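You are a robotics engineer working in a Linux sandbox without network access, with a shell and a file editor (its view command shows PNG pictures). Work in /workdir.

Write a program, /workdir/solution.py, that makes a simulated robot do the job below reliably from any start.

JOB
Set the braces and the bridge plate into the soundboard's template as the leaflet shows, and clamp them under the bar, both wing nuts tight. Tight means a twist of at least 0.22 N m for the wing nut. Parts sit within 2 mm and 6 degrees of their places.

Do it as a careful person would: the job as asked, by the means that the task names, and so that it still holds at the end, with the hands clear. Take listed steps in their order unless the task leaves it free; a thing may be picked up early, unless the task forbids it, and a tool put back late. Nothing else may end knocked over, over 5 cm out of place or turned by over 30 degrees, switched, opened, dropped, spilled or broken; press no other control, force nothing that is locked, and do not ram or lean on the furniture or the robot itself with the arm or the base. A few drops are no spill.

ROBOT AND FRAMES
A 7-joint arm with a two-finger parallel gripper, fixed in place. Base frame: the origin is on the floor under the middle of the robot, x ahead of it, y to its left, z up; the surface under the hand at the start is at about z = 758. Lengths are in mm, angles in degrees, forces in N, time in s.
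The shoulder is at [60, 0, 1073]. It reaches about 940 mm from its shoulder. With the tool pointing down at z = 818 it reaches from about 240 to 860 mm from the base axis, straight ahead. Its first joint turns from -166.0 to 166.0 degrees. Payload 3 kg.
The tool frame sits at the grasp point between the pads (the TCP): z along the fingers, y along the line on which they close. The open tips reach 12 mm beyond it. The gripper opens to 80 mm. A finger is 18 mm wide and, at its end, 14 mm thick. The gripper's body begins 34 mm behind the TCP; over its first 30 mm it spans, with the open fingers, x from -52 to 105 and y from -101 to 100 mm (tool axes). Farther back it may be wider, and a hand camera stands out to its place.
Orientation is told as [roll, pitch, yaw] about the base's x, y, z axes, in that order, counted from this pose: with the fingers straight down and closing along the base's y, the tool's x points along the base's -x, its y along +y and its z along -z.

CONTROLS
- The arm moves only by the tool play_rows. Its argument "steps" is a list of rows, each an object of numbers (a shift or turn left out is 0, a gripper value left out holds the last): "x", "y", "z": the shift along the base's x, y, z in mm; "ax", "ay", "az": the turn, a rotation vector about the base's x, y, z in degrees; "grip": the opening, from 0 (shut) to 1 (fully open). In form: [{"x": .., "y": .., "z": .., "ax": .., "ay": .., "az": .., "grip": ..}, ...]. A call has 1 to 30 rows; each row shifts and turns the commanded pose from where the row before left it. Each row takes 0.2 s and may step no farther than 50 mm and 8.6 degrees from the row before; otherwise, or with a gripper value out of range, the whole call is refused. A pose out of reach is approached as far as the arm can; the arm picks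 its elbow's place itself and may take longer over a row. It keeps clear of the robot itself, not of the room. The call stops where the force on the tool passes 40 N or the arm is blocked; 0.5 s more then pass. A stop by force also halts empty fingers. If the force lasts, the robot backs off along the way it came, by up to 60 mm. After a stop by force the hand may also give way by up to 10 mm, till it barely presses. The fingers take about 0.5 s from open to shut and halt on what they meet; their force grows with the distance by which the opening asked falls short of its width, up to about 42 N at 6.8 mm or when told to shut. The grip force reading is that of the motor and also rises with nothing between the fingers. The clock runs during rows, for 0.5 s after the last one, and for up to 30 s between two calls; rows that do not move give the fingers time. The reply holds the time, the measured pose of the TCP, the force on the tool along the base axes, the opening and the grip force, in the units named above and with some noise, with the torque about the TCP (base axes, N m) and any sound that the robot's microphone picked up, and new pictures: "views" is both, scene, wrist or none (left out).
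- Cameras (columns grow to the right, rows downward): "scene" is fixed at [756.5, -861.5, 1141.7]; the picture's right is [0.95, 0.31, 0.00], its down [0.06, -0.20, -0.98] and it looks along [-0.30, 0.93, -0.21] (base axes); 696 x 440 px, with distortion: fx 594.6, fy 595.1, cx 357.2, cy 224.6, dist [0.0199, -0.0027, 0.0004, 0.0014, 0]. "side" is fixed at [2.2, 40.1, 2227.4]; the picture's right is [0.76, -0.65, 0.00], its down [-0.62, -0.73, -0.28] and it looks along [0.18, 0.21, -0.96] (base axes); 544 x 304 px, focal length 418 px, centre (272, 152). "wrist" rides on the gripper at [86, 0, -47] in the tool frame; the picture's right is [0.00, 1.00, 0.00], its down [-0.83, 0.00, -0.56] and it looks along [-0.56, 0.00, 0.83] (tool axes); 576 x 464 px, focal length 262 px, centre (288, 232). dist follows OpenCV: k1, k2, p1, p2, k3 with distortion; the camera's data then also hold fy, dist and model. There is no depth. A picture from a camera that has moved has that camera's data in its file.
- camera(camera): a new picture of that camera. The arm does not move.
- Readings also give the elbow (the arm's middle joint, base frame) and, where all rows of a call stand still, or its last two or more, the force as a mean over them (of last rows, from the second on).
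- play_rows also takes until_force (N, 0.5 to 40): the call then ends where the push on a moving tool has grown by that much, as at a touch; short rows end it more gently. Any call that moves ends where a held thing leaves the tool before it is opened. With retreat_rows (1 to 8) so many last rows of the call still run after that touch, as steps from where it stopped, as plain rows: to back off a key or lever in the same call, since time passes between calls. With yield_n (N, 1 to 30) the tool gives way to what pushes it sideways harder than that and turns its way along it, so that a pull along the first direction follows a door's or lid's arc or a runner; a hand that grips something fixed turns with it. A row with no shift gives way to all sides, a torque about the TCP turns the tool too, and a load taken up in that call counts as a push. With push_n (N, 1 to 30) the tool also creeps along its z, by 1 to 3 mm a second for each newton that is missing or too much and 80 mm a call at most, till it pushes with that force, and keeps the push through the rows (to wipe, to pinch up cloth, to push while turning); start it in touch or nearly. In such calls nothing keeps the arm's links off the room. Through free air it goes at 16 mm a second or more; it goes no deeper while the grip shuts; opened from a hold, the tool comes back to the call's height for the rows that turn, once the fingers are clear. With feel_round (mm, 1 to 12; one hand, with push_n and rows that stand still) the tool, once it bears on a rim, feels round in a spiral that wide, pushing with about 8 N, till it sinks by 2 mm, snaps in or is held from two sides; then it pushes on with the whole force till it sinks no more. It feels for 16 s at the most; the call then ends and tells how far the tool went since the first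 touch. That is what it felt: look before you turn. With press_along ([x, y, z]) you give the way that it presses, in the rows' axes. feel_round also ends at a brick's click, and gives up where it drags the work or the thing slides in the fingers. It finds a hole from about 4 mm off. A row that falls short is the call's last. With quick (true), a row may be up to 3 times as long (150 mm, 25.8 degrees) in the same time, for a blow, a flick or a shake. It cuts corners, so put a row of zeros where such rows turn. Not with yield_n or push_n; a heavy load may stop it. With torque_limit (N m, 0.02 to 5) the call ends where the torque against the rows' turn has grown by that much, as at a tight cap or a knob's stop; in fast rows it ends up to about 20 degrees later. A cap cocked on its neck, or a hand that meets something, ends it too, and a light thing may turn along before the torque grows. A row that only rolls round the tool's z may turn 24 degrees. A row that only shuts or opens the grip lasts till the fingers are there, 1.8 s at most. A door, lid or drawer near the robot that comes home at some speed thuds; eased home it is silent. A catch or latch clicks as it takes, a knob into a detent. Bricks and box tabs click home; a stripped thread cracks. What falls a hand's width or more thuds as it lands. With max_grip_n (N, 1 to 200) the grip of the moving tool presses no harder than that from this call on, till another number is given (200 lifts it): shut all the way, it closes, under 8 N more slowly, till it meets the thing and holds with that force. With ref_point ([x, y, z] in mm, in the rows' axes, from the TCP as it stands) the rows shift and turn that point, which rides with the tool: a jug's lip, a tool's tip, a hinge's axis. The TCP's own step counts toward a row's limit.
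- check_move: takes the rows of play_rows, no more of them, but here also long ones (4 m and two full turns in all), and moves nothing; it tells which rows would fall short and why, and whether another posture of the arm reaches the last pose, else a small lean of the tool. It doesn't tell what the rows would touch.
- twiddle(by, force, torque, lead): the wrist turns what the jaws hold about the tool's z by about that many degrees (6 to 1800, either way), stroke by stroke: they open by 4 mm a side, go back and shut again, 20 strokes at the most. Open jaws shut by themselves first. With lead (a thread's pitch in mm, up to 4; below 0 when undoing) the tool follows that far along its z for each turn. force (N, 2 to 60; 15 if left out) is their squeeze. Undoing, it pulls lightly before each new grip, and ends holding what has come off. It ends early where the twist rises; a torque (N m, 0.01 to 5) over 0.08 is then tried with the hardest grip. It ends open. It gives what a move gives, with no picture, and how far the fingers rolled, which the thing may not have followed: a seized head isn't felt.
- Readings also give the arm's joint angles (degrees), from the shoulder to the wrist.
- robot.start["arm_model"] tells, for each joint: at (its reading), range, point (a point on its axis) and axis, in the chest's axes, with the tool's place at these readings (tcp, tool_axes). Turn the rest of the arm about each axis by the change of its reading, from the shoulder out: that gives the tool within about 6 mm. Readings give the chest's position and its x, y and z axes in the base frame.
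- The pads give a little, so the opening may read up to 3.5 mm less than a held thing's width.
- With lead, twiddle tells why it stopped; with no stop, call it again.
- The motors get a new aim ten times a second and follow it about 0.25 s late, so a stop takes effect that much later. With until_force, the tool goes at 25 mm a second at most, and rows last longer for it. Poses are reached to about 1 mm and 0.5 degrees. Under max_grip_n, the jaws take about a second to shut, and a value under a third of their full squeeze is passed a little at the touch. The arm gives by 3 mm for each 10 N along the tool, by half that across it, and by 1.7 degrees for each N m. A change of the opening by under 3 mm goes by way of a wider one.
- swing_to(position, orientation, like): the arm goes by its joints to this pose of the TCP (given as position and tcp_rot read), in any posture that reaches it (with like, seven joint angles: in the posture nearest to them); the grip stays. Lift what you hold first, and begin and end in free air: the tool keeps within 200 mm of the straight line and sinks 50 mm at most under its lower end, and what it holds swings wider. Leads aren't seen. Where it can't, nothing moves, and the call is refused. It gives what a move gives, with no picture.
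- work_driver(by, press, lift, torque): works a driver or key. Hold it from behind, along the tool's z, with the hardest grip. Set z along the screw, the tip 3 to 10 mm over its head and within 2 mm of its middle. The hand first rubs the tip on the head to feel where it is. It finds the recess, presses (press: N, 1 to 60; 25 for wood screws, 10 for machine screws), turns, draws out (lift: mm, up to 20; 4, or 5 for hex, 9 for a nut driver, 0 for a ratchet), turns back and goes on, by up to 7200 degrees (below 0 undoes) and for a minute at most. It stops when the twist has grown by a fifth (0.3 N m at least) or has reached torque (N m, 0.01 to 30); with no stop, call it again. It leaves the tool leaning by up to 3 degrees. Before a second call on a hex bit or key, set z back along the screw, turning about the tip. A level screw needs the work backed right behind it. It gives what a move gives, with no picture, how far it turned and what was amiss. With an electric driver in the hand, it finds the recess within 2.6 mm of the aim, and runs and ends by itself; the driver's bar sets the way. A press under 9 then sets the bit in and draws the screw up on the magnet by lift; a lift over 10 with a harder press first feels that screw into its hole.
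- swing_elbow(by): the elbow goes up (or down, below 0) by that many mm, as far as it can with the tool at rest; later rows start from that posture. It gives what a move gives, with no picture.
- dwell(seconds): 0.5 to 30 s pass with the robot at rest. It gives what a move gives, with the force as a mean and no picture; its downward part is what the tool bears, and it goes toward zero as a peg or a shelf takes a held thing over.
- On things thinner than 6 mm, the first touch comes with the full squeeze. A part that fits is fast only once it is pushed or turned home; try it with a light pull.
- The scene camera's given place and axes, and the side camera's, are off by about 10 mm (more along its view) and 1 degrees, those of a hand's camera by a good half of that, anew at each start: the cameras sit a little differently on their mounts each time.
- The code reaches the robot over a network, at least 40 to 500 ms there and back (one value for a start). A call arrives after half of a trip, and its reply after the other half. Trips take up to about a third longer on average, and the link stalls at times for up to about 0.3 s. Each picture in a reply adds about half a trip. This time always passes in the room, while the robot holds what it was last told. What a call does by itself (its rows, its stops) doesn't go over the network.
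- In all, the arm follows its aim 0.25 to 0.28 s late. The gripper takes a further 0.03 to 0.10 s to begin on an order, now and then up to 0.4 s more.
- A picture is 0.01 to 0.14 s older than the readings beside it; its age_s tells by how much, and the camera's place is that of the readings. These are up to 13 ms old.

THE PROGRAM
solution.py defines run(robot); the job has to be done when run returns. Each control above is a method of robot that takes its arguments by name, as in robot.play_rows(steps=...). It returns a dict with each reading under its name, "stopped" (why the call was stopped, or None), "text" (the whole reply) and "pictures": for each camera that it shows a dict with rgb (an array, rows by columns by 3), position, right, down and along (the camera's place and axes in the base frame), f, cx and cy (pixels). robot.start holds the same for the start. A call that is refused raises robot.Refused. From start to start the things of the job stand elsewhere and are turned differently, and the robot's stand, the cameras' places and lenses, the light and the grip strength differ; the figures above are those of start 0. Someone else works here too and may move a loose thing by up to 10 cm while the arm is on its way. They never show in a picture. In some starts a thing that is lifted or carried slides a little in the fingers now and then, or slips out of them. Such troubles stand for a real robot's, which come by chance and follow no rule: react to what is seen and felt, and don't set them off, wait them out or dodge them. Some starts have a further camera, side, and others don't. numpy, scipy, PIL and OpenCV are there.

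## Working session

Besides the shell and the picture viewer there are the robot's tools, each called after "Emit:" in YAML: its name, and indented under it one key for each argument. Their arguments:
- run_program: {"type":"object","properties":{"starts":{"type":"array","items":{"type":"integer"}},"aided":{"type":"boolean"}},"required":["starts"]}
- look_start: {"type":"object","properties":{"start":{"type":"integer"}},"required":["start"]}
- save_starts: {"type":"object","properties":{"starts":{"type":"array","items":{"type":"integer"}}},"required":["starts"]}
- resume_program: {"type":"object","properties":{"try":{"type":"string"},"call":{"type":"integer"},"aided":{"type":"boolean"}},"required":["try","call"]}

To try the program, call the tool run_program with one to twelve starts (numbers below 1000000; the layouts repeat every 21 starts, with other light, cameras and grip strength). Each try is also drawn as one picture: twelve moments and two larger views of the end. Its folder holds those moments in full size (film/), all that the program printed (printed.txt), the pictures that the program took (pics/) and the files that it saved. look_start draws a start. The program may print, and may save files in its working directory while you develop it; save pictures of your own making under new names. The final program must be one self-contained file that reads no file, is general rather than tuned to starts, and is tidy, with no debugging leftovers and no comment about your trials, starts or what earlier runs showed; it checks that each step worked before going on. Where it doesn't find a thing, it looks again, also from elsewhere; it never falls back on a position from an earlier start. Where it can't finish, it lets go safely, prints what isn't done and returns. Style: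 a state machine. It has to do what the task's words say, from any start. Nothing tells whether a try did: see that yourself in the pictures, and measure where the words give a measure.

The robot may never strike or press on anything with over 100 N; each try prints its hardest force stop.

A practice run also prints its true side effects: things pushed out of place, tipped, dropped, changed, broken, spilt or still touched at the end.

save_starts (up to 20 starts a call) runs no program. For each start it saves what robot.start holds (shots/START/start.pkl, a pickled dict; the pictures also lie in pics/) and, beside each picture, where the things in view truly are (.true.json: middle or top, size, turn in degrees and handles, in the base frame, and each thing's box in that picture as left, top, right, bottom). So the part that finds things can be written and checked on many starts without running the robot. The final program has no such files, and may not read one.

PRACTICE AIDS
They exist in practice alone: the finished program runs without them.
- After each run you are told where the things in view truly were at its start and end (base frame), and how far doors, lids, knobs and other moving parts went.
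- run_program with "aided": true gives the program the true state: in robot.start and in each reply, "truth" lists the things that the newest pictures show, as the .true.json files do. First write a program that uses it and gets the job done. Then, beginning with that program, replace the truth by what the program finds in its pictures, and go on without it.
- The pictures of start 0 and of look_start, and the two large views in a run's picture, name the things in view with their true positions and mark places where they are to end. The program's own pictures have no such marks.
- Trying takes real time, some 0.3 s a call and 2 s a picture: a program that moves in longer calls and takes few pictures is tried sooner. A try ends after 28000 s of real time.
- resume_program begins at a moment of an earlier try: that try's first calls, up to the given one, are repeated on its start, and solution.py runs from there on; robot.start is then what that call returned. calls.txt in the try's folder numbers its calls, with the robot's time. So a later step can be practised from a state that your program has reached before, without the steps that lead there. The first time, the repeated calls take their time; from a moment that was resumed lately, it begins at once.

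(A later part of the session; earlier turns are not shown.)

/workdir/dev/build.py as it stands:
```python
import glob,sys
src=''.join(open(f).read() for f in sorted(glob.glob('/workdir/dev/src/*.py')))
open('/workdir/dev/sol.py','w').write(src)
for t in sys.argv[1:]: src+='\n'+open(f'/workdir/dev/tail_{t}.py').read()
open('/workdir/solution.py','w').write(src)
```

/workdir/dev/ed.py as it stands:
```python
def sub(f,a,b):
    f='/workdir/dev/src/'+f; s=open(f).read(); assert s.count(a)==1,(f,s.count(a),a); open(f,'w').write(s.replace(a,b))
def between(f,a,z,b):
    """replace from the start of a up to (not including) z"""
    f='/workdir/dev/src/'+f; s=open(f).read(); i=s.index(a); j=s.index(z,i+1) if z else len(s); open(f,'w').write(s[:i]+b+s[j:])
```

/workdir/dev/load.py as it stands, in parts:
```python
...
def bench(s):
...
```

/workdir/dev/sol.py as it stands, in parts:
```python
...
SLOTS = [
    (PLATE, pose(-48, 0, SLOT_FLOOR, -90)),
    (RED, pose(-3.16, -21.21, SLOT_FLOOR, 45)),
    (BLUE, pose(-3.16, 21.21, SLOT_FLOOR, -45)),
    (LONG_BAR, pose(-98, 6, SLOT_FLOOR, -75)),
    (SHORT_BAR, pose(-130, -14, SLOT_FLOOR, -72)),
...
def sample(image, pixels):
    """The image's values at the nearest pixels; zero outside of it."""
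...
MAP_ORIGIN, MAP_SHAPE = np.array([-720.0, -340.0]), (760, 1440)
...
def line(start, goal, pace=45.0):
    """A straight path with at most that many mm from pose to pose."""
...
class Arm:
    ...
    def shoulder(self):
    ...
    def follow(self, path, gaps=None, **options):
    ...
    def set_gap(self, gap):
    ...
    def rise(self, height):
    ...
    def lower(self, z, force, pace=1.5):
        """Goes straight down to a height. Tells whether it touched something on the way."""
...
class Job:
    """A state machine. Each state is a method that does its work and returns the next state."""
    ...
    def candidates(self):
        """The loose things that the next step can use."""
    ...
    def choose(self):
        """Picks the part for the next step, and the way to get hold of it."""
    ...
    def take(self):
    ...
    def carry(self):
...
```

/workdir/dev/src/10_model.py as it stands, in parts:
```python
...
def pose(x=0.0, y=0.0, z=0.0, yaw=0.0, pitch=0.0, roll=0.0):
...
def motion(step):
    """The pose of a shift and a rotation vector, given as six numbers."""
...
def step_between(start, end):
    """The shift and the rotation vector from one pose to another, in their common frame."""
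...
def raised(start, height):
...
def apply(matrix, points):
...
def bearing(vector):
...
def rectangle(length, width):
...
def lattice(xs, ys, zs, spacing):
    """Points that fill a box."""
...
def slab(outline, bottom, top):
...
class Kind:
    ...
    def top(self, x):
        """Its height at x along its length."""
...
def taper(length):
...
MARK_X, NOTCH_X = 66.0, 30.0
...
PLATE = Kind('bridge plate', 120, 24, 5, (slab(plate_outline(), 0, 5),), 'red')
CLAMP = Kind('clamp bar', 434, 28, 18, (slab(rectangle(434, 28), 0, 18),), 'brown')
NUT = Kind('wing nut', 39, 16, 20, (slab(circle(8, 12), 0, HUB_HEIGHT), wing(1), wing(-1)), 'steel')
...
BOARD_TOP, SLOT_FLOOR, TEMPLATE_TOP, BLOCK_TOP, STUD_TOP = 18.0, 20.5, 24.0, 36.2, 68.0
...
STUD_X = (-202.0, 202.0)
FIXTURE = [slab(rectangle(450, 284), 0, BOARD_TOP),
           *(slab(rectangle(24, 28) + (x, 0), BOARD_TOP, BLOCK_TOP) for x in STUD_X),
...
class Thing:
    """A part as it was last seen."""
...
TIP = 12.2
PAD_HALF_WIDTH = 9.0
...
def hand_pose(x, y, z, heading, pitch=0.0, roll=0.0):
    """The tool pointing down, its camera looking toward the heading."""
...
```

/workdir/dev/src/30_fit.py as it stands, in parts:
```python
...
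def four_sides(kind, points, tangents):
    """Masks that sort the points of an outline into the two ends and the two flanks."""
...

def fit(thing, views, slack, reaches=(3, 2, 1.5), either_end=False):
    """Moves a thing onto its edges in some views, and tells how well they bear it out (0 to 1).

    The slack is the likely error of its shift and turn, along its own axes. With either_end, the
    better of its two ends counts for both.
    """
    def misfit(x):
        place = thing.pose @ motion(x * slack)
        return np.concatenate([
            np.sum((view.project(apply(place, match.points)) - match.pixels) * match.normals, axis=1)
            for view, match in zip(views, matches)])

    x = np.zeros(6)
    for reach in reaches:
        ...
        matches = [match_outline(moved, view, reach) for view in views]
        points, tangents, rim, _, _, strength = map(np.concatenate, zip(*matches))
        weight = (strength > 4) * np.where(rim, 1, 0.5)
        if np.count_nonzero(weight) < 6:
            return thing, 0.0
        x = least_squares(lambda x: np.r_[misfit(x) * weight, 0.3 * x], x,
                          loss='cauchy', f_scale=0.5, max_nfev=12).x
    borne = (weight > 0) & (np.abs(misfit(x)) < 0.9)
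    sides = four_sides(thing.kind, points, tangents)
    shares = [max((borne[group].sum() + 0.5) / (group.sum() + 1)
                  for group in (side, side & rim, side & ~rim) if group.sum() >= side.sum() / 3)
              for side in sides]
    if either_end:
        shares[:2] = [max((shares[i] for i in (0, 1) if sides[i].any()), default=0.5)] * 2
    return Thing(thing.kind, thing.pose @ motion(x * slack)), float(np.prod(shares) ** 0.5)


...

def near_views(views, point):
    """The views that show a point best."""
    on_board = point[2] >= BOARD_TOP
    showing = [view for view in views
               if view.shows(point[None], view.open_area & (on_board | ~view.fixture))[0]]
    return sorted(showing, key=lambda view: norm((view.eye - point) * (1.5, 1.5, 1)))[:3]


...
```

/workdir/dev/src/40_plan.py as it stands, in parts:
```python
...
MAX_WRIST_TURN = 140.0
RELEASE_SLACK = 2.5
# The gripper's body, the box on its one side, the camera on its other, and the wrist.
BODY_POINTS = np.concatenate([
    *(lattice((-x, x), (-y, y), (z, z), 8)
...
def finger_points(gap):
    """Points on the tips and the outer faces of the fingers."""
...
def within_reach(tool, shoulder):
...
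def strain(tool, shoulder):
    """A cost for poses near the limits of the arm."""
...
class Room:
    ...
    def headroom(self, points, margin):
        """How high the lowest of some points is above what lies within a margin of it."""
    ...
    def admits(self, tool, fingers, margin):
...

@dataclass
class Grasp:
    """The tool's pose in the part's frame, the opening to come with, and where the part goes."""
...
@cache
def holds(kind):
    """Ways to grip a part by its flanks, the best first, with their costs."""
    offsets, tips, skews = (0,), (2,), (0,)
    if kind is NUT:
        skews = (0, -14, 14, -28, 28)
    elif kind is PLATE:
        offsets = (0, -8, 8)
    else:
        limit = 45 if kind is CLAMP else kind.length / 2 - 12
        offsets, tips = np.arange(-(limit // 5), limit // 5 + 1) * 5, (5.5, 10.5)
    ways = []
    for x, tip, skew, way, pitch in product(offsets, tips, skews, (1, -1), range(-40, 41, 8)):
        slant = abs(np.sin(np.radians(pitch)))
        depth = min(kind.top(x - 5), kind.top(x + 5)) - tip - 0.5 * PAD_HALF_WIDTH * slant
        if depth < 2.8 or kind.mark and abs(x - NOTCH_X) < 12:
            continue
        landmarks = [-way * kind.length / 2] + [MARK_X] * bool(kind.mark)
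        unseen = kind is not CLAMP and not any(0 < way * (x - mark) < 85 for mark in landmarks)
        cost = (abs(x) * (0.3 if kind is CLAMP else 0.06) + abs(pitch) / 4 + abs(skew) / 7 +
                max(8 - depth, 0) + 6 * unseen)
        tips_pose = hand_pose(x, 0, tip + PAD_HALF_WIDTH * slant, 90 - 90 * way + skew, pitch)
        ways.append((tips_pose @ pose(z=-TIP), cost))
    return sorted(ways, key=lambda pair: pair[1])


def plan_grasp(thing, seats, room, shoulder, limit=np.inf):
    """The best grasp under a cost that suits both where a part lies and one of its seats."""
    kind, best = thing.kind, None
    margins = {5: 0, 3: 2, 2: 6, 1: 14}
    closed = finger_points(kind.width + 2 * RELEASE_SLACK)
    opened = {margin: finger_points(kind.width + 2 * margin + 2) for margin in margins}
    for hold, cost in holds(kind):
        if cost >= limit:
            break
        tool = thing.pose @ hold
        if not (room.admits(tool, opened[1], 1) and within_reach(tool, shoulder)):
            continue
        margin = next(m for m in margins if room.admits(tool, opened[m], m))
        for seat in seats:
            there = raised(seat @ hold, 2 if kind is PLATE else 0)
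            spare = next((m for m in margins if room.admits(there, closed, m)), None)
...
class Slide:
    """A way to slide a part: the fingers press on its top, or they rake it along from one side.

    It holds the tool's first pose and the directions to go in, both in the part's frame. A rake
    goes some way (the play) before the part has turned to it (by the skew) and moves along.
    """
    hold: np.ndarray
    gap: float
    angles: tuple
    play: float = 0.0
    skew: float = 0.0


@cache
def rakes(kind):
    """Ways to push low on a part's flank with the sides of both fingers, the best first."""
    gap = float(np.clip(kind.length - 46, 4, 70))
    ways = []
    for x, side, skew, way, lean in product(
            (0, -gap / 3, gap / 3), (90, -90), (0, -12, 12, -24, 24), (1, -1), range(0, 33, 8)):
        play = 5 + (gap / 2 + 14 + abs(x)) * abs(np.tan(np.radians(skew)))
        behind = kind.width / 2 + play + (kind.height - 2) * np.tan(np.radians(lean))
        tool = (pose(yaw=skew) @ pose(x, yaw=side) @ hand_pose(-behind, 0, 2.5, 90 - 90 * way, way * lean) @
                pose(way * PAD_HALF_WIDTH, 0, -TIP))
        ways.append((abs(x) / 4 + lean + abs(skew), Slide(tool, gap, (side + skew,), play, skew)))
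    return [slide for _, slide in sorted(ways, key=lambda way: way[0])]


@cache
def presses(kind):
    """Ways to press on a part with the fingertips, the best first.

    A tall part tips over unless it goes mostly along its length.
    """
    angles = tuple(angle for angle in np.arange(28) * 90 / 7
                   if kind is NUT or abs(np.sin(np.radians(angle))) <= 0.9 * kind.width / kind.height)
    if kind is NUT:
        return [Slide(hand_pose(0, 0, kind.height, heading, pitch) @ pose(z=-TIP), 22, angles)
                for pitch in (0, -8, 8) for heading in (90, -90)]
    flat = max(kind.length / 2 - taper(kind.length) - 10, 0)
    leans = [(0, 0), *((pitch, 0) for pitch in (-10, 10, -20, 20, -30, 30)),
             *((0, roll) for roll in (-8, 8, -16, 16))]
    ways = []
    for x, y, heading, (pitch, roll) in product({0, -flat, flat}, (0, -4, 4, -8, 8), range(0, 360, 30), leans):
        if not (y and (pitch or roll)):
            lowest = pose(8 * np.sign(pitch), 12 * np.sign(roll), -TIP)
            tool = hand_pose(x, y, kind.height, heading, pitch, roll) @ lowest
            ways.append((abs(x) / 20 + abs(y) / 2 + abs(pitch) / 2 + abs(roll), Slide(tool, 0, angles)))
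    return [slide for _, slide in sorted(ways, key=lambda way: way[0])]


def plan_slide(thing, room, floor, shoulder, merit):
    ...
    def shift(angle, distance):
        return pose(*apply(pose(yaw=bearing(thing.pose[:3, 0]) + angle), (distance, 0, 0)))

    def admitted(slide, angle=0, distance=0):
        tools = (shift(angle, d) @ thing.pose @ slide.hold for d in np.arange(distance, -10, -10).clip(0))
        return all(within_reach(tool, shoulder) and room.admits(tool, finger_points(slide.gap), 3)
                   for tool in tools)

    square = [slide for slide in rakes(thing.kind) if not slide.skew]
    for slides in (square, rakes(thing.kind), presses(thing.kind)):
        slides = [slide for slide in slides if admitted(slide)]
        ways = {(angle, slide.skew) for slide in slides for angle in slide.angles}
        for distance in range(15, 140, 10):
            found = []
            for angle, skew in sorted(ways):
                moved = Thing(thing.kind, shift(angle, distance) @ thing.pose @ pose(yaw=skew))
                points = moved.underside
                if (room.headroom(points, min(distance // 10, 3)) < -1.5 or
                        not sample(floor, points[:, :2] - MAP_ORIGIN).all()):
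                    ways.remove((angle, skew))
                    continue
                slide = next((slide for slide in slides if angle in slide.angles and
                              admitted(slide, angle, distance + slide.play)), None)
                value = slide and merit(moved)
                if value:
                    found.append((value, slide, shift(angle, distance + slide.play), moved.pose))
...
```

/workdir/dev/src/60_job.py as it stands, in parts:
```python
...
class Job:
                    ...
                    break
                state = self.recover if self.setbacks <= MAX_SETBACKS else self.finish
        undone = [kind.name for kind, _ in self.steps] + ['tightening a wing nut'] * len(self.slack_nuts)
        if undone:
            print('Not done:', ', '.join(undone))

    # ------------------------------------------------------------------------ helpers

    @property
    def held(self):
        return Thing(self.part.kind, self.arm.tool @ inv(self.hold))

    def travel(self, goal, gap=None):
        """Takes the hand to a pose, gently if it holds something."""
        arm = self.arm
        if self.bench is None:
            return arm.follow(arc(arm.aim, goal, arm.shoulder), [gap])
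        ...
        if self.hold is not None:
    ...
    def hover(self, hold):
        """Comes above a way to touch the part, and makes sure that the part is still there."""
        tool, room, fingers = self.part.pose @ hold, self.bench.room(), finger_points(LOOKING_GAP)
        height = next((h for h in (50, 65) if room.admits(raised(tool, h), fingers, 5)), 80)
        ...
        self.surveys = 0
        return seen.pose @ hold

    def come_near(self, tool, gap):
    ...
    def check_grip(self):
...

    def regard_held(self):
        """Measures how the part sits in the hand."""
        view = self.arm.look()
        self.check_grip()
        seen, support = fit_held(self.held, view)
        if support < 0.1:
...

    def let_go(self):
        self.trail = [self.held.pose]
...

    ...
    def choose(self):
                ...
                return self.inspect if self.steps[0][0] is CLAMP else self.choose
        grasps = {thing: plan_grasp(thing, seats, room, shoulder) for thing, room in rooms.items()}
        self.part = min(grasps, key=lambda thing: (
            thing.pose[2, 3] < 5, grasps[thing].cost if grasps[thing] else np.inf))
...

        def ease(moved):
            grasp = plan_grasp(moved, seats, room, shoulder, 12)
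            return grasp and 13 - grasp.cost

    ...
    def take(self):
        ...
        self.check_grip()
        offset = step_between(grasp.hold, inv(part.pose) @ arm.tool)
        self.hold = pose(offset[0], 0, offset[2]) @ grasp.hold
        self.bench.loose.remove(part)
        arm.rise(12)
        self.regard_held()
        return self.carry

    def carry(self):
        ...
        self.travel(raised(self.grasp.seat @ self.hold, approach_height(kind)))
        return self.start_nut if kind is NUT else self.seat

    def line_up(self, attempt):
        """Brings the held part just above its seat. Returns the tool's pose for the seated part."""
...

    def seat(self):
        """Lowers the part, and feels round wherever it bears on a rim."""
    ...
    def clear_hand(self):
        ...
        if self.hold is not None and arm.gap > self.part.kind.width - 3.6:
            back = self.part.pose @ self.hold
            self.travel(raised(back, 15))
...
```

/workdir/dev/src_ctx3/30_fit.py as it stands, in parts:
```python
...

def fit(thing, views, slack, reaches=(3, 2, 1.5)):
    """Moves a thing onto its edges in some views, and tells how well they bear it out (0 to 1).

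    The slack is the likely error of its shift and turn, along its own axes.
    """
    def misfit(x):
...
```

View /workdir/dev/t.png

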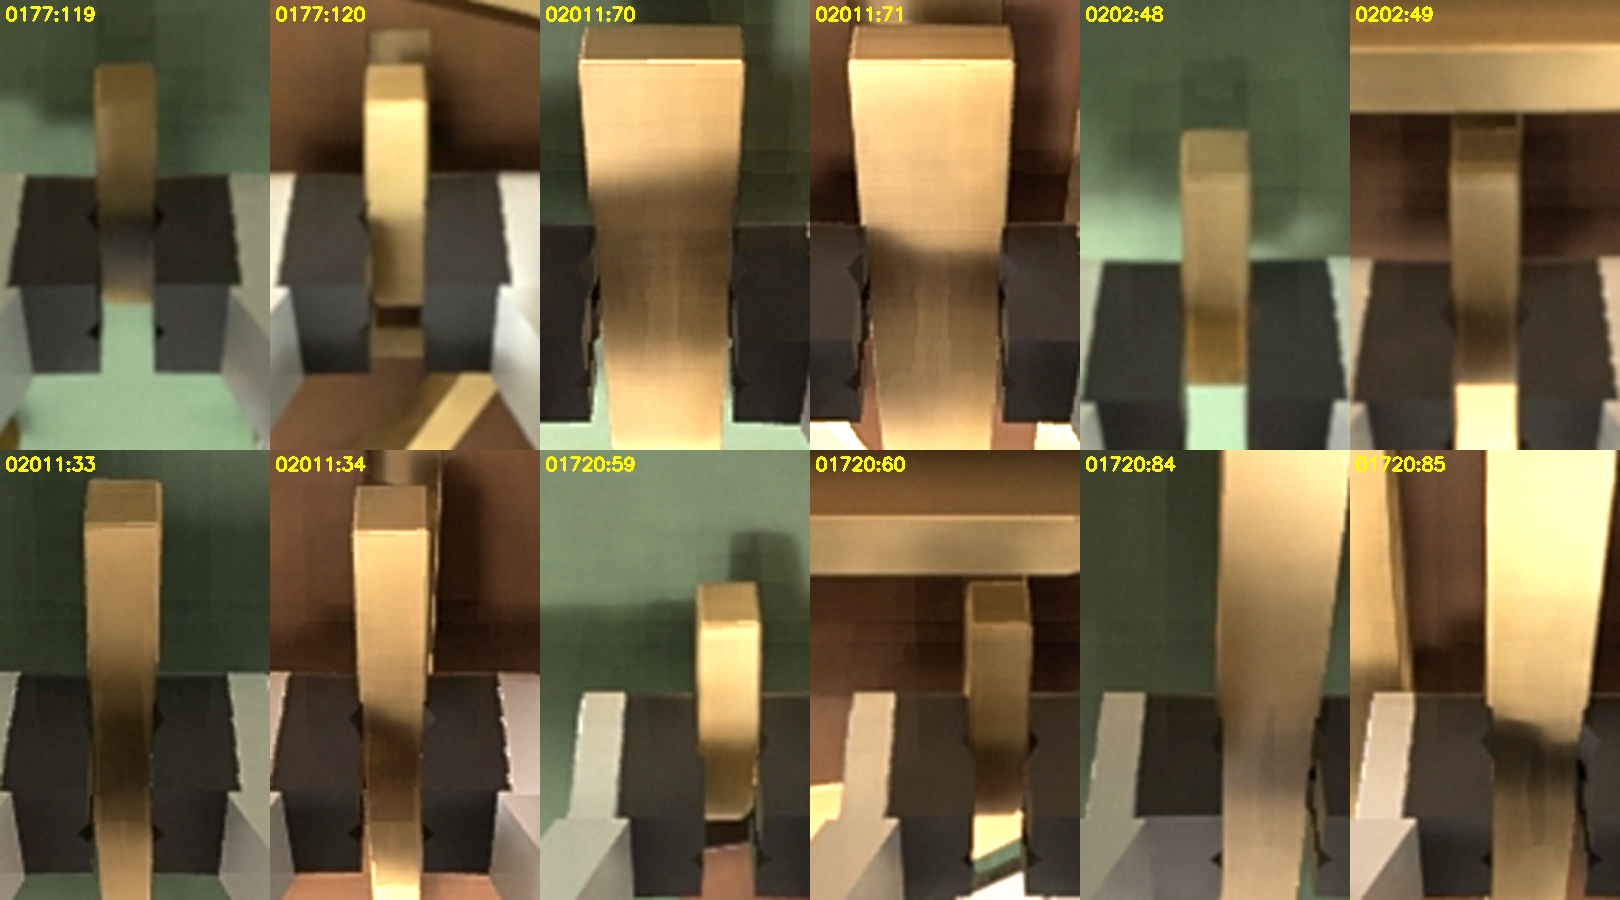

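```bash
cd /workdir
python3 - <<'EOF'
import sys; sys.path.insert(0,'dev')
from ed import *
sub('30_fit.py','''def fit(thing, views, slack, reaches=(3, 2, 1.5), either_end=False):
    """Moves a thing onto its edges in some views, and tells how well they bear it out (0 to 1).

    The slack is the likely error of its shift and turn, along its own axes. With either_end, the
    better of its two ends counts for both.
    """''','''def fit(thing, views, slack, reaches=(3, 2, 1.5)):
    """Moves a thing onto its edges in some views, and tells how well they bear it out (0 to 1).

    The slack is the likely error of its shift and turn, along its own axes.
    """''')
between('30_fit.py','''    sides = four_sides(thing.kind, points, tangents)
    shares''','def near_views','''    shares = [max((borne[group].sum() + 0.5) / (group.sum() + 1)
                  for group in (side, side & rim, side & ~rim) if group.sum() >= side.sum() / 3)
              for side in four_sides(thing.kind, points, tangents)]
    return Thing(thing.kind, thing.pose @ motion(x * slack)), float(np.prod(shares) ** 0.5)


''')
sub('10_model.py','''    @property
    def underside(self):''','''    @property
    def stance(self):
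        """Its pose without any tilt about its length, as it will be between the pads."""
        return pose(*self.pose[:3, 3], bearing(self.pose[:3, 0]), -np.degrees(np.arcsin(self.pose[2, 0])))

    @property
    def underside(self):''')
sub('10_model.py','''FIXTURE = [slab(rectangle(450, 284), 0, BOARD_TOP),''','''BOARD_SIZE = (450, 284)
FIXTURE = [slab(rectangle(*BOARD_SIZE), 0, BOARD_TOP),''')
between('40_plan.py','''@cache
def holds(kind):''','''@dataclass
class Slide''','''@cache
def holds(kind):
    """Ways to grip a part across its width, the best first, with their costs."""
    limit, tips, skews = kind.length / 2 - 12, (5.5, 10.5), (0,)
    if kind is NUT:
        limit, tips, skews = 0, (2,), (0, -14, 14, -28, 28)
    elif kind is PLATE:
        limit, tips = 10, (2,)
    elif kind is CLAMP:
        limit = 45
    elif kind.toppled_from:
        limit, tips = kind.length / 2 - taper(kind.length) - 4, (2,)
    offsets = np.arange(-(limit // 5), limit // 5 + 1) * 5
    ways = []
    for x, tip, skew, way, pitch in product(offsets, tips, skews, (1, -1), range(-40, 41, 8)):
        slant = abs(np.sin(np.radians(pitch)))
        depth = min(kind.top(x - 5), kind.top(x + 5)) - tip - 0.5 * PAD_HALF_WIDTH * slant
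        if depth < 2.8 or kind.mark and abs(x - NOTCH_X) < 12:
            continue
        cost = abs(x) * (0.3 if kind is CLAMP else 0.06) + abs(pitch) / 4 + abs(skew) / 7 + max(8 - depth, 0)
        tips_pose = hand_pose(x, 0, tip + PAD_HALF_WIDTH * slant, 90 - 90 * way + skew, pitch)
        ways.append((tips_pose @ pose(z=-TIP), cost))
    return sorted(ways, key=lambda pair: pair[1])


def plan_grasp(thing, seats, room, shoulder, limit=np.inf):
    """The best grasp under a cost that suits both where a part lies and one of its seats."""
    kind, stance, best = thing.kind, thing.stance, None
    margins = {5: 0, 3: 2, 2: 6, 1: 14}
    closed = finger_points(kind.width + 2 * RELEASE_SLACK)
    opened = {margin: finger_points(kind.width + 2 * margin + 2) for margin in margins}
    for hold, cost in holds(kind):
        if cost >= limit:
            break
        lift = np.clip(0.5 - room.headroom(apply(stance @ hold, opened[1]), 1), 0, 2)
        hold, cost = raised(hold, lift), cost + 2 * lift
        tool = stance @ hold
        if not (room.admits(tool, opened[1], 1) and within_reach(tool, shoulder)):
            continue
        margin = next(m for m in margins if room.admits(tool, opened[m], m))
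        for seat in seats:
            there = raised(seat @ hold, 2 if kind is PLATE else 0)
            spare = next((m for m in margins if room.admits(there, closed, m)), None)
            if spare and within_reach(there, shoulder):
                total = (cost + margins[margin] + margins[spare] / 2 +
                         strain(tool, shoulder) + strain(there, shoulder))
                if total < limit:
                    best, limit = Grasp(hold, kind.width + 2 * margin + 2, seat, total), total
    return best


def landing(kind, ledge):
    """The brace on its foot, as it comes down from a ledge."""
    return Thing(kind.toppled_from, ledge @ pose(0, -9, -BOARD_TOP))


def ledges(kind, seats, room, shoulder):
    """Poses in which a toppled brace juts out over the board's edge, its foot outward.

    Let go there, it tips off and makes a quarter turn on its way down to the bench.
    """
    length, width = BOARD_SIZE
    ways = [pose(yaw=yaw) @ pose(x, -across / 2 - OVERHANG, BOARD_TOP)
            for yaw, (along, across) in zip(range(0, 360, 90), [(length, width), (width, length)] * 2)
            for x in np.linspace(15 - along / 2, along / 2 - 15, 7)]
    strip = lattice((-kind.length / 2 - 5, kind.length / 2 + 5), (-25, -4), (1 - BOARD_TOP,) * 2, 4)
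    clear = [way for way in ways if room.headroom(apply(way, strip), 3) > 0 and
             room.headroom(Thing(kind, way).underside, 3) > -1]
    return [way for way in clear if plan_grasp(landing(kind, way), seats, room, shoulder, 12)] or clear


''')
sub('40_plan.py','RELEASE_SLACK = 2.5\n','RELEASE_SLACK = 2.5\nOVERHANG = 3.0\n')
between('40_plan.py','''    """Ways to push low on a part's flank''','''@cache
def presses''','''    """Ways to push on a part's flank with the sides of both fingers, the best first.

    A tall part tilts until it lies against fingers that lean over it.
    """
    gap = float(np.clip(kind.length - 46, 4, 70))
    ways = []
    for x, side, skew, way, lean in product(
            (0, -gap / 3, gap / 3), (90, -90), (0, -12, 12, -24, 24), (1, -1), range(0, 33, 8)):
        play = (6 + (gap / 2 + 14 + abs(x)) * abs(np.tan(np.radians(skew))) +
                (kind.height - 2) * np.tan(np.radians(lean)))
        tool = (pose(yaw=skew) @ pose(x, yaw=side) @
                hand_pose(1 - play - kind.width / 2, 0, 2.5, 90 - 90 * way, way * lean) @
                pose(way * PAD_HALF_WIDTH, 0, -TIP))
        topples = np.tan(np.radians(lean)) > 0.65 * kind.width / kind.height
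        ways.append((abs(x) / 4 + lean + abs(skew), Slide(tool, gap, (side + skew,), play, skew, topples)))
    return [slide for _, slide in sorted(ways, key=lambda way: way[0])]


''')
sub('40_plan.py','''    skew: float = 0.0
''','''    skew: float = 0.0
    may_topple: bool = False
''')
sub('40_plan.py','''    square = [slide for slide in rakes(thing.kind) if not slide.skew]
    for slides in (square, rakes(thing.kind), presses(thing.kind)):
''','''    stance, every = thing.stance, rakes(thing.kind)
    safe = [slide for slide in every if not slide.may_topple]
    for slides in ([slide for slide in safe if not slide.skew], safe, presses(thing.kind), every):
''')
sub('40_plan.py','tools = (shift(angle, d) @ thing.pose @ slide.hold','tools = (shift(angle, d) @ stance @ slide.hold')
sub('40_plan.py','shift(angle, distance) @ thing.pose @ pose(yaw=skew))','shift(angle, distance) @ stance @ pose(yaw=skew))')
sub('40_plan.py','''                if (room.headroom(points, min(distance // 10, 3)) < -1.5 or''','''                if (room.headroom(points, min(distance // 10, 3)) < -4 or''')
# the job
sub('60_job.py',"tool, room, fingers = self.part.pose @ hold,","tool, room, fingers = self.part.stance @ hold,")
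sub('60_job.py',"        return seen.pose @ hold\n","        return seen.stance @ hold\n")
between('60_job.py','    def regard_held','    def let_go','')
sub('60_job.py','''        offset = step_between(grasp.hold, inv(part.pose) @ arm.tool)''','''        offset = step_between(grasp.hold, inv(part.stance) @ arm.tool)''')
sub('60_job.py','''        arm.rise(12)
        self.regard_held()
''','''        arm.rise(12)
        self.check_grip()
''')
sub('60_job.py','''        self.regard_held()
        goal = self.grasp.seat''','''        self.check_grip()
        goal = self.grasp.seat''')
sub('60_job.py','back = self.part.pose @ self.hold','back = self.part.stance @ self.hold')
sub('60_job.py','''        return self.start_nut if kind is NUT else self.seat
''','''        return self.start_nut if kind is NUT else self.stand_up if kind.toppled_from else self.seat
''')
sub('60_job.py','''    def seat(self):''','''    def stand_up(self):
        """Lets a toppled brace tip off the board's edge onto its foot."""
        self.arm.lower(self.line_up(0)[2, 3] - 3, 3)
        self.let_go()
        self.trail = [landing(self.part.kind, self.grasp.seat).pose]
        return self.search

    def seat(self):''')
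sub('60_job.py','''        grasps = {thing: plan_grasp(thing, seats, room, shoulder) for thing, room in rooms.items()}
''','''        goals = {thing: ledges(thing.kind, seats, room, shoulder) if thing.kind.toppled_from else seats
                 for thing, room in rooms.items()}
        grasps = {thing: plan_grasp(thing, goals[thing], room, shoulder) for thing, room in rooms.items()}
''')
sub('60_job.py','grasp = plan_grasp(moved, seats, room, shoulder, 12)','grasp = plan_grasp(moved, goals[self.part], room, shoulder, 12)')
EOF
sed -i 's/out.append(f.{"RAKE%d"%sl.skew if sl.play else "PRESS"}/out.append(f'"'"'{"TOPPLE"*bool(sl.may_topple)}{"RAKE%d"%sl.skew if sl.play else "PRESS"}/' dev/b.py
python3 dev/build.py log; cd dev; (python3 b.py 0 1 2 3 4 5 6 7 8 9 10 > /tmp/b1 & python3 b.py 11 12 13 14 15 16 17 18 19 20 >/tmp/b2; wait); cat /tmp/b1 /tmp/b2
```

```text
0 5s long tone@-411,104,69 r819 c14 x-38 p16 slack6.0
1 4s PRESS finger br@241,-112,-69 r478 cNone by [ 11. -10.] x0 hd60 lean[0. 0.] 0s
2 6s PRESS red-marke@-247,16,-91 r714 c21 by [ -7. -13.] x0 hd-90 lean[0. 0.] 2s; RAKE0 finger br@203,196,53 r762 cNone by [ 25. -18.] x-0 hd90 lean[0. 0.] 0s
3 4s RAKE0 long tone@-459,49,90 r820 cNone by [25. -0.] x-23 hd90 lean[16.  0.] 0s; PRESS flat neck@242,-96,98 r519 cNone by [13. -8.] x-9 hd60 lean[0. 0.] 1s
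4 5s 
5 3s 
6 3s 
7 20s TOPPLERAKE0 long tone@-487,48,68 r845 cNone by [ 65. -26.] x-23 hd90 lean[32.  0.] 16s; wing nut@334,126,10 r823 c15 x-5 p24 slack4.0
8 4s red-marke@-242,-20,-95 r623 c13 x90 p0 slack3.0; wide shou@-384,103,61 r807 c15 x-27 p8 slack6.0
9 3s finger br@191,204,52 r723 c13 x-11 p32 slack6.0; PRESS finger br@238,40,72 r591 cNone by [10. 11.] x0 hd120 lean[0. 0.] 0s
10 3s short ton@358,243,24 r850 c14 x-25 p24 slack6.0; finger br@371,180,-10 r799 c13 x-3 p16 slack6.0
11 6s RAKE0 long tone@-483,-114,79 r714 cNone by [30. -6.] x23 hd90 lean[0. 0.] 1s; wing nut@350,204,126 r818 c12 x-5 p24 slack6.0
12 3s 
13 4s long tone@-471,-14,56 r780 c15 x35 p0 slack4.0; finger br@281,226,-71 r837 c15 x5 p24 slack6.0
14 6s PRESS long tone@-244,21,87 r745 c22 by [ -7. -13.] x0 hd60 lean[0. 0.] 2s; RAKE0 flat neck@339,140,-23 r806 cNone by [-17. -40.] x-0 hd-90 lean[16.  0.] 0s
15 15s RAKE0 blue-mark@-491,-38,-84 r790 cNone by [43.  4.] x23 hd-90 lean[-8.  0.] 1s; PRESS long tone@-411,122,69 r832 c18 by [  3. -35.] x3 hd30 lean[ 10. -17.] 9s
16 4s RAKE0 long tone@-478,62,58 r771 cNone by [ 19. -12.] x23 hd90 lean[8. 0.] 0s; finger br@245,-0,-54 r581 c16 x5 p0 slack2.0
17 3s 
18 24s PRESS long tone@-502,-31,-89 r789 cNone by [ 47. -94.] x27 hd-90 lean[0. 0.] 20s
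19 6s PRESS finger br@374,180,-12 r843 cNone by [-102.  -24.] x0 hd60 lean[ 26. -15.] 2s; RAKE0 wide shou@-484,38,57 r793 cNone by [ 29. -19.] x23 hd90 lean[16.  0.] 1s
20 6s red-marke@-464,-103,97 r820 c14 x-85 p24 slack4.0; blue-mark@-277,-11,91 r760 c12 x57 p16 slack6.0; RAKE0 short ton@307,116,17 r762 cNone by [  6. -20.] x-23 hd90 lean[0. 0.] 0s; PRESS wing nut@249,-95,68 r543 c22 by [12. -9.] x0 hd90 lean[0. 0.] 1s
```

```bash
cd /workdir && cat > dev/tail_x6.py <<'EOF'

# experiment: topple and stand up, again and again
def run(robot):
    global OVERHANG
    j=Job(robot); st=j.find_board
    while st!=j.choose: st=st()
    seatof=dict((k,s) for k,s in SLOTS)
    for kind,overs in PLAN:
      j.steps=[(kind,seatof[kind])]
      for over in overs:
        for phase in range(8):
            j.rounds=0
            c=j.candidates()
            lying=[t for t in c if t.kind.toppled_from]
            try:
                if lying:
                    OVERHANG=over; keep=j.bench.loose[:]
                    others=[t for t in c if t is not lying[0]]
                    cand=j.candidates; j.candidates=lambda:lying[:1]
                    st=j.choose(); j.candidates=cand
                    did=False
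                    while st!=j.choose:
                        did|=st==j.stand_up
                        if st==j.stand_up: led=j.grasp.seat
                        st=st()
                    if did:
                        t=j.bench.loose[-1]; d=inv(led)@t.pose
                        print(kind.name[:10],'over',over,'->','LYING' if t.kind.toppled_from else 'up',d[:3,3].round(1),round(bearing(d[:3,0]))); break
                else:
                    # set it down in the open and push it over at the top
                    t=min(c,key=lambda t:(t is not j.bench.loose[-1],norm(t.pose[:2,3]-j.arm.shoulder[:2])))
                    room=j.bench.room(t); places=[]
                    for x in (300,340,380,420,460,-300,-340,-380):
                        for y in range(-160,161,40):
                            for yaw in (90,0,45,135):
                                p=pose(x,y,0,yaw); pts=apply(p,lattice((-kind.length/2-10,kind.length/2+10),(-40,40),(1,1),5))
                                if room.headroom(pts,3)>0 and sample(j.bench.surface,pts[:,:2]-MAP_ORIGIN).all(): places.append(p)
                    g=plan_grasp(t,places,room,j.arm.shoulder)
                    if g is None:
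                        cand=j.candidates; j.candidates=lambda:[t]; st=j.choose(); j.candidates=cand
                        while st!=j.choose: st=st()
                        continue
                    j.part,j.grasp=t,g; j.take(); j.carry(); a=j.arm
                    a.lower(j.line_up(0)[2,3]-3,3); a.set_gap(60); j.hold=None
                    p=g.seat; a.follow(line(a.aim,raised(a.aim,kind.top(g.hold[0,3])-2.5-(a.aim[2,3]-TIP)),5))
                    a.follow(line(a.aim,pose(*(p[:3,1]*(30-kind.width/2+11)))@a.aim,6)); a.rise(30)
                    j.trail=[p@pose(0,12,0)]; st=j.search
                    while st!=j.choose: st=st()
            except Trouble as e:
                print('trouble',e); st=j.recover
                while st!=j.choose: st=st()
EOF
cp dev/tail_x6.py dev/tail_x6b.py; echo "PLAN=[(SHORT_BAR,(3,3,5,1.5)),(FINGER,(3,3,5,1.5))]" > dev/tail_p.py; python3 dev/build.py log x6 p
```

```text
(no output)
```

Emit:
run_program:
  starts: [5]

```text
start 5: the program ran to its end; ended at 996 s after 509 calls; force stops 1, the hardest at 40 N; side effects: none; picture: runs/021_start5/film.png
truly, at the start (base frame, mm): red-marked cross brace middle [702.0, 397.0, 748.0], turned -7.0 degrees; blue-marked cross brace middle [515.0, 440.0, 748.0], turned 0.0 degrees; wide shoulder brace middle [394.0, 480.0, 748.0], turned -5.0 degrees; long tone bar middle [390.0, 534.0, 748.0], turned 13.0 degrees; short tone bar middle [668.0, -264.0, 748.0], turned 140.0 degrees; finger brace middle [540.0, -362.0, 746.0], turned -109.0 degrees; finger brace middle [473.0, -375.0, 746.0], turned 95.0 degrees; finger brace middle [426.0, -382.0, 746.0], turned -61.0 degrees; finger brace middle [550.0, -216.0, 746.0], turned -95.0 degrees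; flat neck graft middle [398.0, -276.0, 744.0], turned -43.0 degrees; bridge plate middle [481.0, -253.0, 756.0], turned 3.0 degrees; clamp bar middle [348.0, 0.0, 749.0], turned 85.0 degrees; wing nut middle [572.0, -158.0, 750.0], turned 81.0 degrees; wing nut middle [308.0, -283.0, 750.0], turned 118.0 degrees; bridge plate rest middle [481.0, -253.0, 747.0], turned -87.0 degrees
truly, at the end (base frame, mm): red-marked cross brace middle [702.0, 397.0, 748.0], turned -7.0 degrees; blue-marked cross brace middle [515.0, 440.0, 748.0], turned 0.0 degrees; wide shoulder brace middle [394.0, 480.0, 748.0], turned -5.0 degrees; long tone bar middle [390.0, 534.0, 748.0], turned 13.0 degrees; short tone bar middle [376.0, 330.0, 748.0], turned -91.0 degrees; finger brace middle [540.0, -362.0, 746.0], turned -109.0 degrees; finger brace middle [473.0, -375.0, 746.0], turned 95.0 degrees; finger brace middle [399.0, -110.0, 746.0], turned -177.0 degrees; finger brace middle [550.0, -216.0, 746.0], turned -95.0 degrees; flat neck graft middle [398.0, -276.0, 744.0], turned -43.0 degrees; bridge plate middle [481.0, -253.0, 756.0], turned 3.0 degrees; clamp bar middle [348.0, 0.0, 749.0], turned 85.0 degrees; wing nut middle [572.0, -158.0, 750.0], turned 81.0 degrees; wing nut middle [308.0, -283.0, 750.0], turned 118.0 degrees; bridge plate rest middle [481.0, -253.0, 747.0], turned -87.0 degrees; tone knob middle [375.0, -460.0, 749.0], turned -90.0 degrees
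short tone over 3 -> up [  1.3  -7.1 -18.2] 0
short tone over 3 -> up [  0.3  -3.4 -18.2] 1
short tone over 5 -> LYING [  1.1 -14.7 -18.3] 180
short tone over 1.5 -> up [ -0.2  -5.8 -18.4] -1
finger bra over 3 -> LYING [  0.4 -10.3 -18. ] 179
finger bra over 3 -> LYING [  0.3 -11.3 -18.3] 176
finger bra over 5 -> up [  0.7  -1.  -18.4] 0
finger bra over 1.5 -> up [  0.8  -3.4 -18.3] 3
```

```bash
cd /workdir && grep -B3 "40 N" runs/021_start5/log.txt | sed 's/  */ /g' | cut -c1-220; echo "PLAN=[(FINGER,(1.5,1.5,1.5,6,6,6)),(LONG_BAR,(1.5,1.5,6,6)),(RED,(1.5,1.5,3)),(SHOULDER,(1.5,1.5,3))]" > dev/tail_p.py; python3 dev/build.py log x6 p
```

```text
 fit slide_clear/hover finger brace [ 0.15 -0.15 0. 0. 0. -0.19] 0.83 pics [93]
 play slide_clear/come_near/correct {'until_force': 5} [ 0.56 -0.43 -0.61 -0.02 0.28 0.07] F [-0.2 0.6 0.1] T [-0.01, 0.0, 0.01] gap 0.0
 play slide_clear/lower {'until_force': 2} in row 9: TOUCH [ 1.06 1.67 2.9 -0.02 0.28 0.07] F [-0.6 -0.2 0.4] T [0.0, 0.01, 0.01] gap 0.0
 play slide_clear/press {'push_n': 4, 'press_along': [0, 0, -1]} in row 8: the force on the tool passed its limit at 40 N (the readings are from af [ -8.05 -17.07 0.6 0.1 -0. -0. ] F [-0.1 0.2 0. ] T [0.01, -0.01, 0.01] 
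```

Emit:
run_program:
  starts: [5,6]

```text
start 5: the program crashed; ended at 1146 s after 594 calls; force stops 0; side effects: none; picture: runs/022_start5/film.png
truly, at the start (base frame, mm): red-marked cross brace middle [702.0, 397.0, 748.0], turned -7.0 degrees; blue-marked cross brace middle [515.0, 440.0, 748.0], turned 0.0 degrees; wide shoulder brace middle [394.0, 480.0, 748.0], turned -5.0 degrees; long tone bar middle [390.0, 534.0, 748.0], turned 13.0 degrees; short tone bar middle [668.0, -264.0, 748.0], turned 140.0 degrees; finger brace middle [540.0, -362.0, 746.0], turned -109.0 degrees; finger brace middle [473.0, -375.0, 746.0], turned 95.0 degrees; finger brace middle [426.0, -382.0, 746.0], turned -61.0 degrees; finger brace middle [550.0, -216.0, 746.0], turned -95.0 degrees; flat neck graft middle [398.0, -276.0, 744.0], turned -43.0 degrees; bridge plate middle [481.0, -253.0, 756.0], turned 3.0 degrees; clamp bar middle [348.0, 0.0, 749.0], turned 85.0 degrees; wing nut middle [572.0, -158.0, 750.0], turned 81.0 degrees; wing nut middle [308.0, -283.0, 750.0], turned 118.0 degrees; bridge plate rest middle [481.0, -253.0, 747.0], turned -87.0 degrees
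truly, at the end (base frame, mm): red-marked cross brace middle [702.0, 397.0, 748.0], turned -7.0 degrees; blue-marked cross brace middle [515.0, 440.0, 748.0], turned 0.0 degrees; wide shoulder brace middle [394.0, 480.0, 748.0], turned -5.0 degrees; long tone bar middle [390.0, 534.0, 748.0], turned 13.0 degrees; short tone bar middle [668.0, -264.0, 748.0], turned 140.0 degrees; finger brace middle [376.0, 330.0, 743.0], turned -90.0 degrees; finger brace middle [406.0, -173.0, 743.0], turned 180.0 degrees; finger brace middle [426.0, -382.0, 746.0], turned -61.0 degrees; finger brace middle [377.0, -120.0, 746.0], turned 0.0 degrees; flat neck graft middle [398.0, -276.0, 744.0], turned -43.0 degrees; bridge plate middle [481.0, -253.0, 756.0], turned 3.0 degrees; clamp bar middle [348.0, 0.0, 749.0], turned 85.0 degrees; wing nut middle [572.0, -158.0, 750.0], turned 81.0 degrees; wing nut middle [308.0, -283.0, 750.0], turned 118.0 degrees
finger bra over 1.5 -> up [ -0.4  -4.2 -18.3] -1
trouble the finger brace is not between the fingers
trouble something is in the way of the fingers
trouble something is in the way of the fingers
finger bra over 1.5 -> up [  1.4  -5.4 -18.1] 1
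finger bra over 6 -> LYING [  0.9 -12.2 -18.4] -180
finger bra over 6 -> LYING [  4.7 -18.8 -17.9] 9
finger bra over 6 -> LYING [  0.8  -0.7 -18.1] 0
Traceback (most recent call last):
  File "solution.py", line 1969, in run
    t=min(c,key=lambda t:(t is not j.bench.loose[-1],norm(t.pose[:2,3]-j.arm.shoulder[:2])))
ValueError: min() iterable argument is empty

start 6: the program ran to its end; ended at 2229 s after 1257 calls; force stops 1, the hardest at 40 N; side effects: none; picture: runs/022_start6/film.png
truly, at the start (base frame, mm): red-marked cross brace middle [670.0, -154.0, 748.0], turned -43.0 degrees; blue-marked cross brace middle [682.0, -102.0, 748.0], turned 137.0 degrees; wide shoulder brace middle [734.0, -107.0, 748.0], turned -47.0 degrees; long tone bar middle [717.0, 30.0, 748.0], turned -178.0 degrees; short tone bar middle [126.0, -457.0, 748.0], turned -90.0 degrees; finger brace middle [254.0, -277.0, 746.0], turned -74.0 degrees; finger brace middle [160.0, -372.0, 746.0], turned 91.0 degrees; finger brace middle [138.0, -559.0, 746.0], turned -153.0 degrees; finger brace middle [1.0, -626.0, 746.0], turned -90.0 degrees; flat neck graft middle [181.0, -627.0, 744.0], turned -160.0 degrees; bridge plate middle [297.0, -708.0, 756.0], turned -19.0 degrees; clamp bar middle [430.0, -106.0, 749.0], turned 40.0 degrees; wing nut middle [285.0, -572.0, 750.0], turned 61.0 degrees; wing nut middle [233.0, -670.0, 750.0], turned -171.0 degrees; bridge plate rest middle [297.0, -708.0, 747.0], turned -109.0 degrees; leaflet middle [698.0, -495.0, 873.0], turned -134.0 degrees
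truly, at the end (base frame, mm): red-marked cross brace middle [598.0, -156.0, 744.0], turned 135.0 degrees; blue-marked cross brace middle [682.0, -102.0, 748.0], turned 137.0 degrees; wide shoulder brace middle [86.0, -569.0, 748.0], turned -90.0 degrees; long tone bar middle [417.0, -615.0, 748.0], turned -137.0 degrees; short tone bar middle [126.0, -457.0, 748.0], turned -90.0 degrees; finger brace middle [201.0, -401.0, 743.0], turned -135.0 degrees; finger brace middle [160.0, -372.0, 746.0], turned 91.0 degrees; finger brace middle [162.0, -559.0, 746.0], turned -153.0 degrees; finger brace middle [1.0, -626.0, 746.0], turned -90.0 degrees; flat neck graft middle [181.0, -627.0, 744.0], turned -160.0 degrees; bridge plate middle [297.0, -708.0, 756.0], turned -19.0 degrees; clamp bar middle [430.0, -106.0, 749.0], turned 40.0 degrees; wing nut middle [285.0, -572.0, 750.0], turned 61.0 degrees; wing nut middle [233.0, -670.0, 750.0], turned -171.0 degrees; bridge plate rest middle [297.0, -708.0, 747.0], turned -109.0 degrees; tailpiece cap nut middle [-14.0, -714.0, 746.0], turned -135.0 degrees
finger bra over 1.5 -> up [  1.3  -3.7 -18.3] -1
finger bra over 1.5 -> LYING [ -1.4  -9.5 -18. ] 177
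finger bra over 1.5 -> LYING [  0.3 -11.6 -18.3] -175
trouble the arm was stopped (stopped in row 1: the force on the tool passed its limit at 40 N (the readings are from after the stop); the commanded pose is now the measured one)
finger bra over 6 -> LYING [ -2.   -9.5 -18.2] -173
finger bra over 6 -> LYING [ -0.7  -1.  -18.3] 1
finger bra over 6 -> LYING [  1.5  -1.  -18.1] 0
long tone  over 1.5 -> up [ -0.4  -3.6 -18.1] 0
long tone  over 1.5 -> up [  0.9  -4.1 -18.5] 0
long tone  over 6 -> LYING [  0.6 -18.7 -18.4] 173
long tone  over 6 -> up [  0.1  -6.4 -18.1] -2
red-marked over 1.5 -> LYING [  0.9 -21.7 -18.1] 180
red-marked over 1.5 -> LYING [ -0.6 -19.4 -18.1] 179
red-marked over 3 -> LYING [ -0.3 -14.4 -18.5] -180
```

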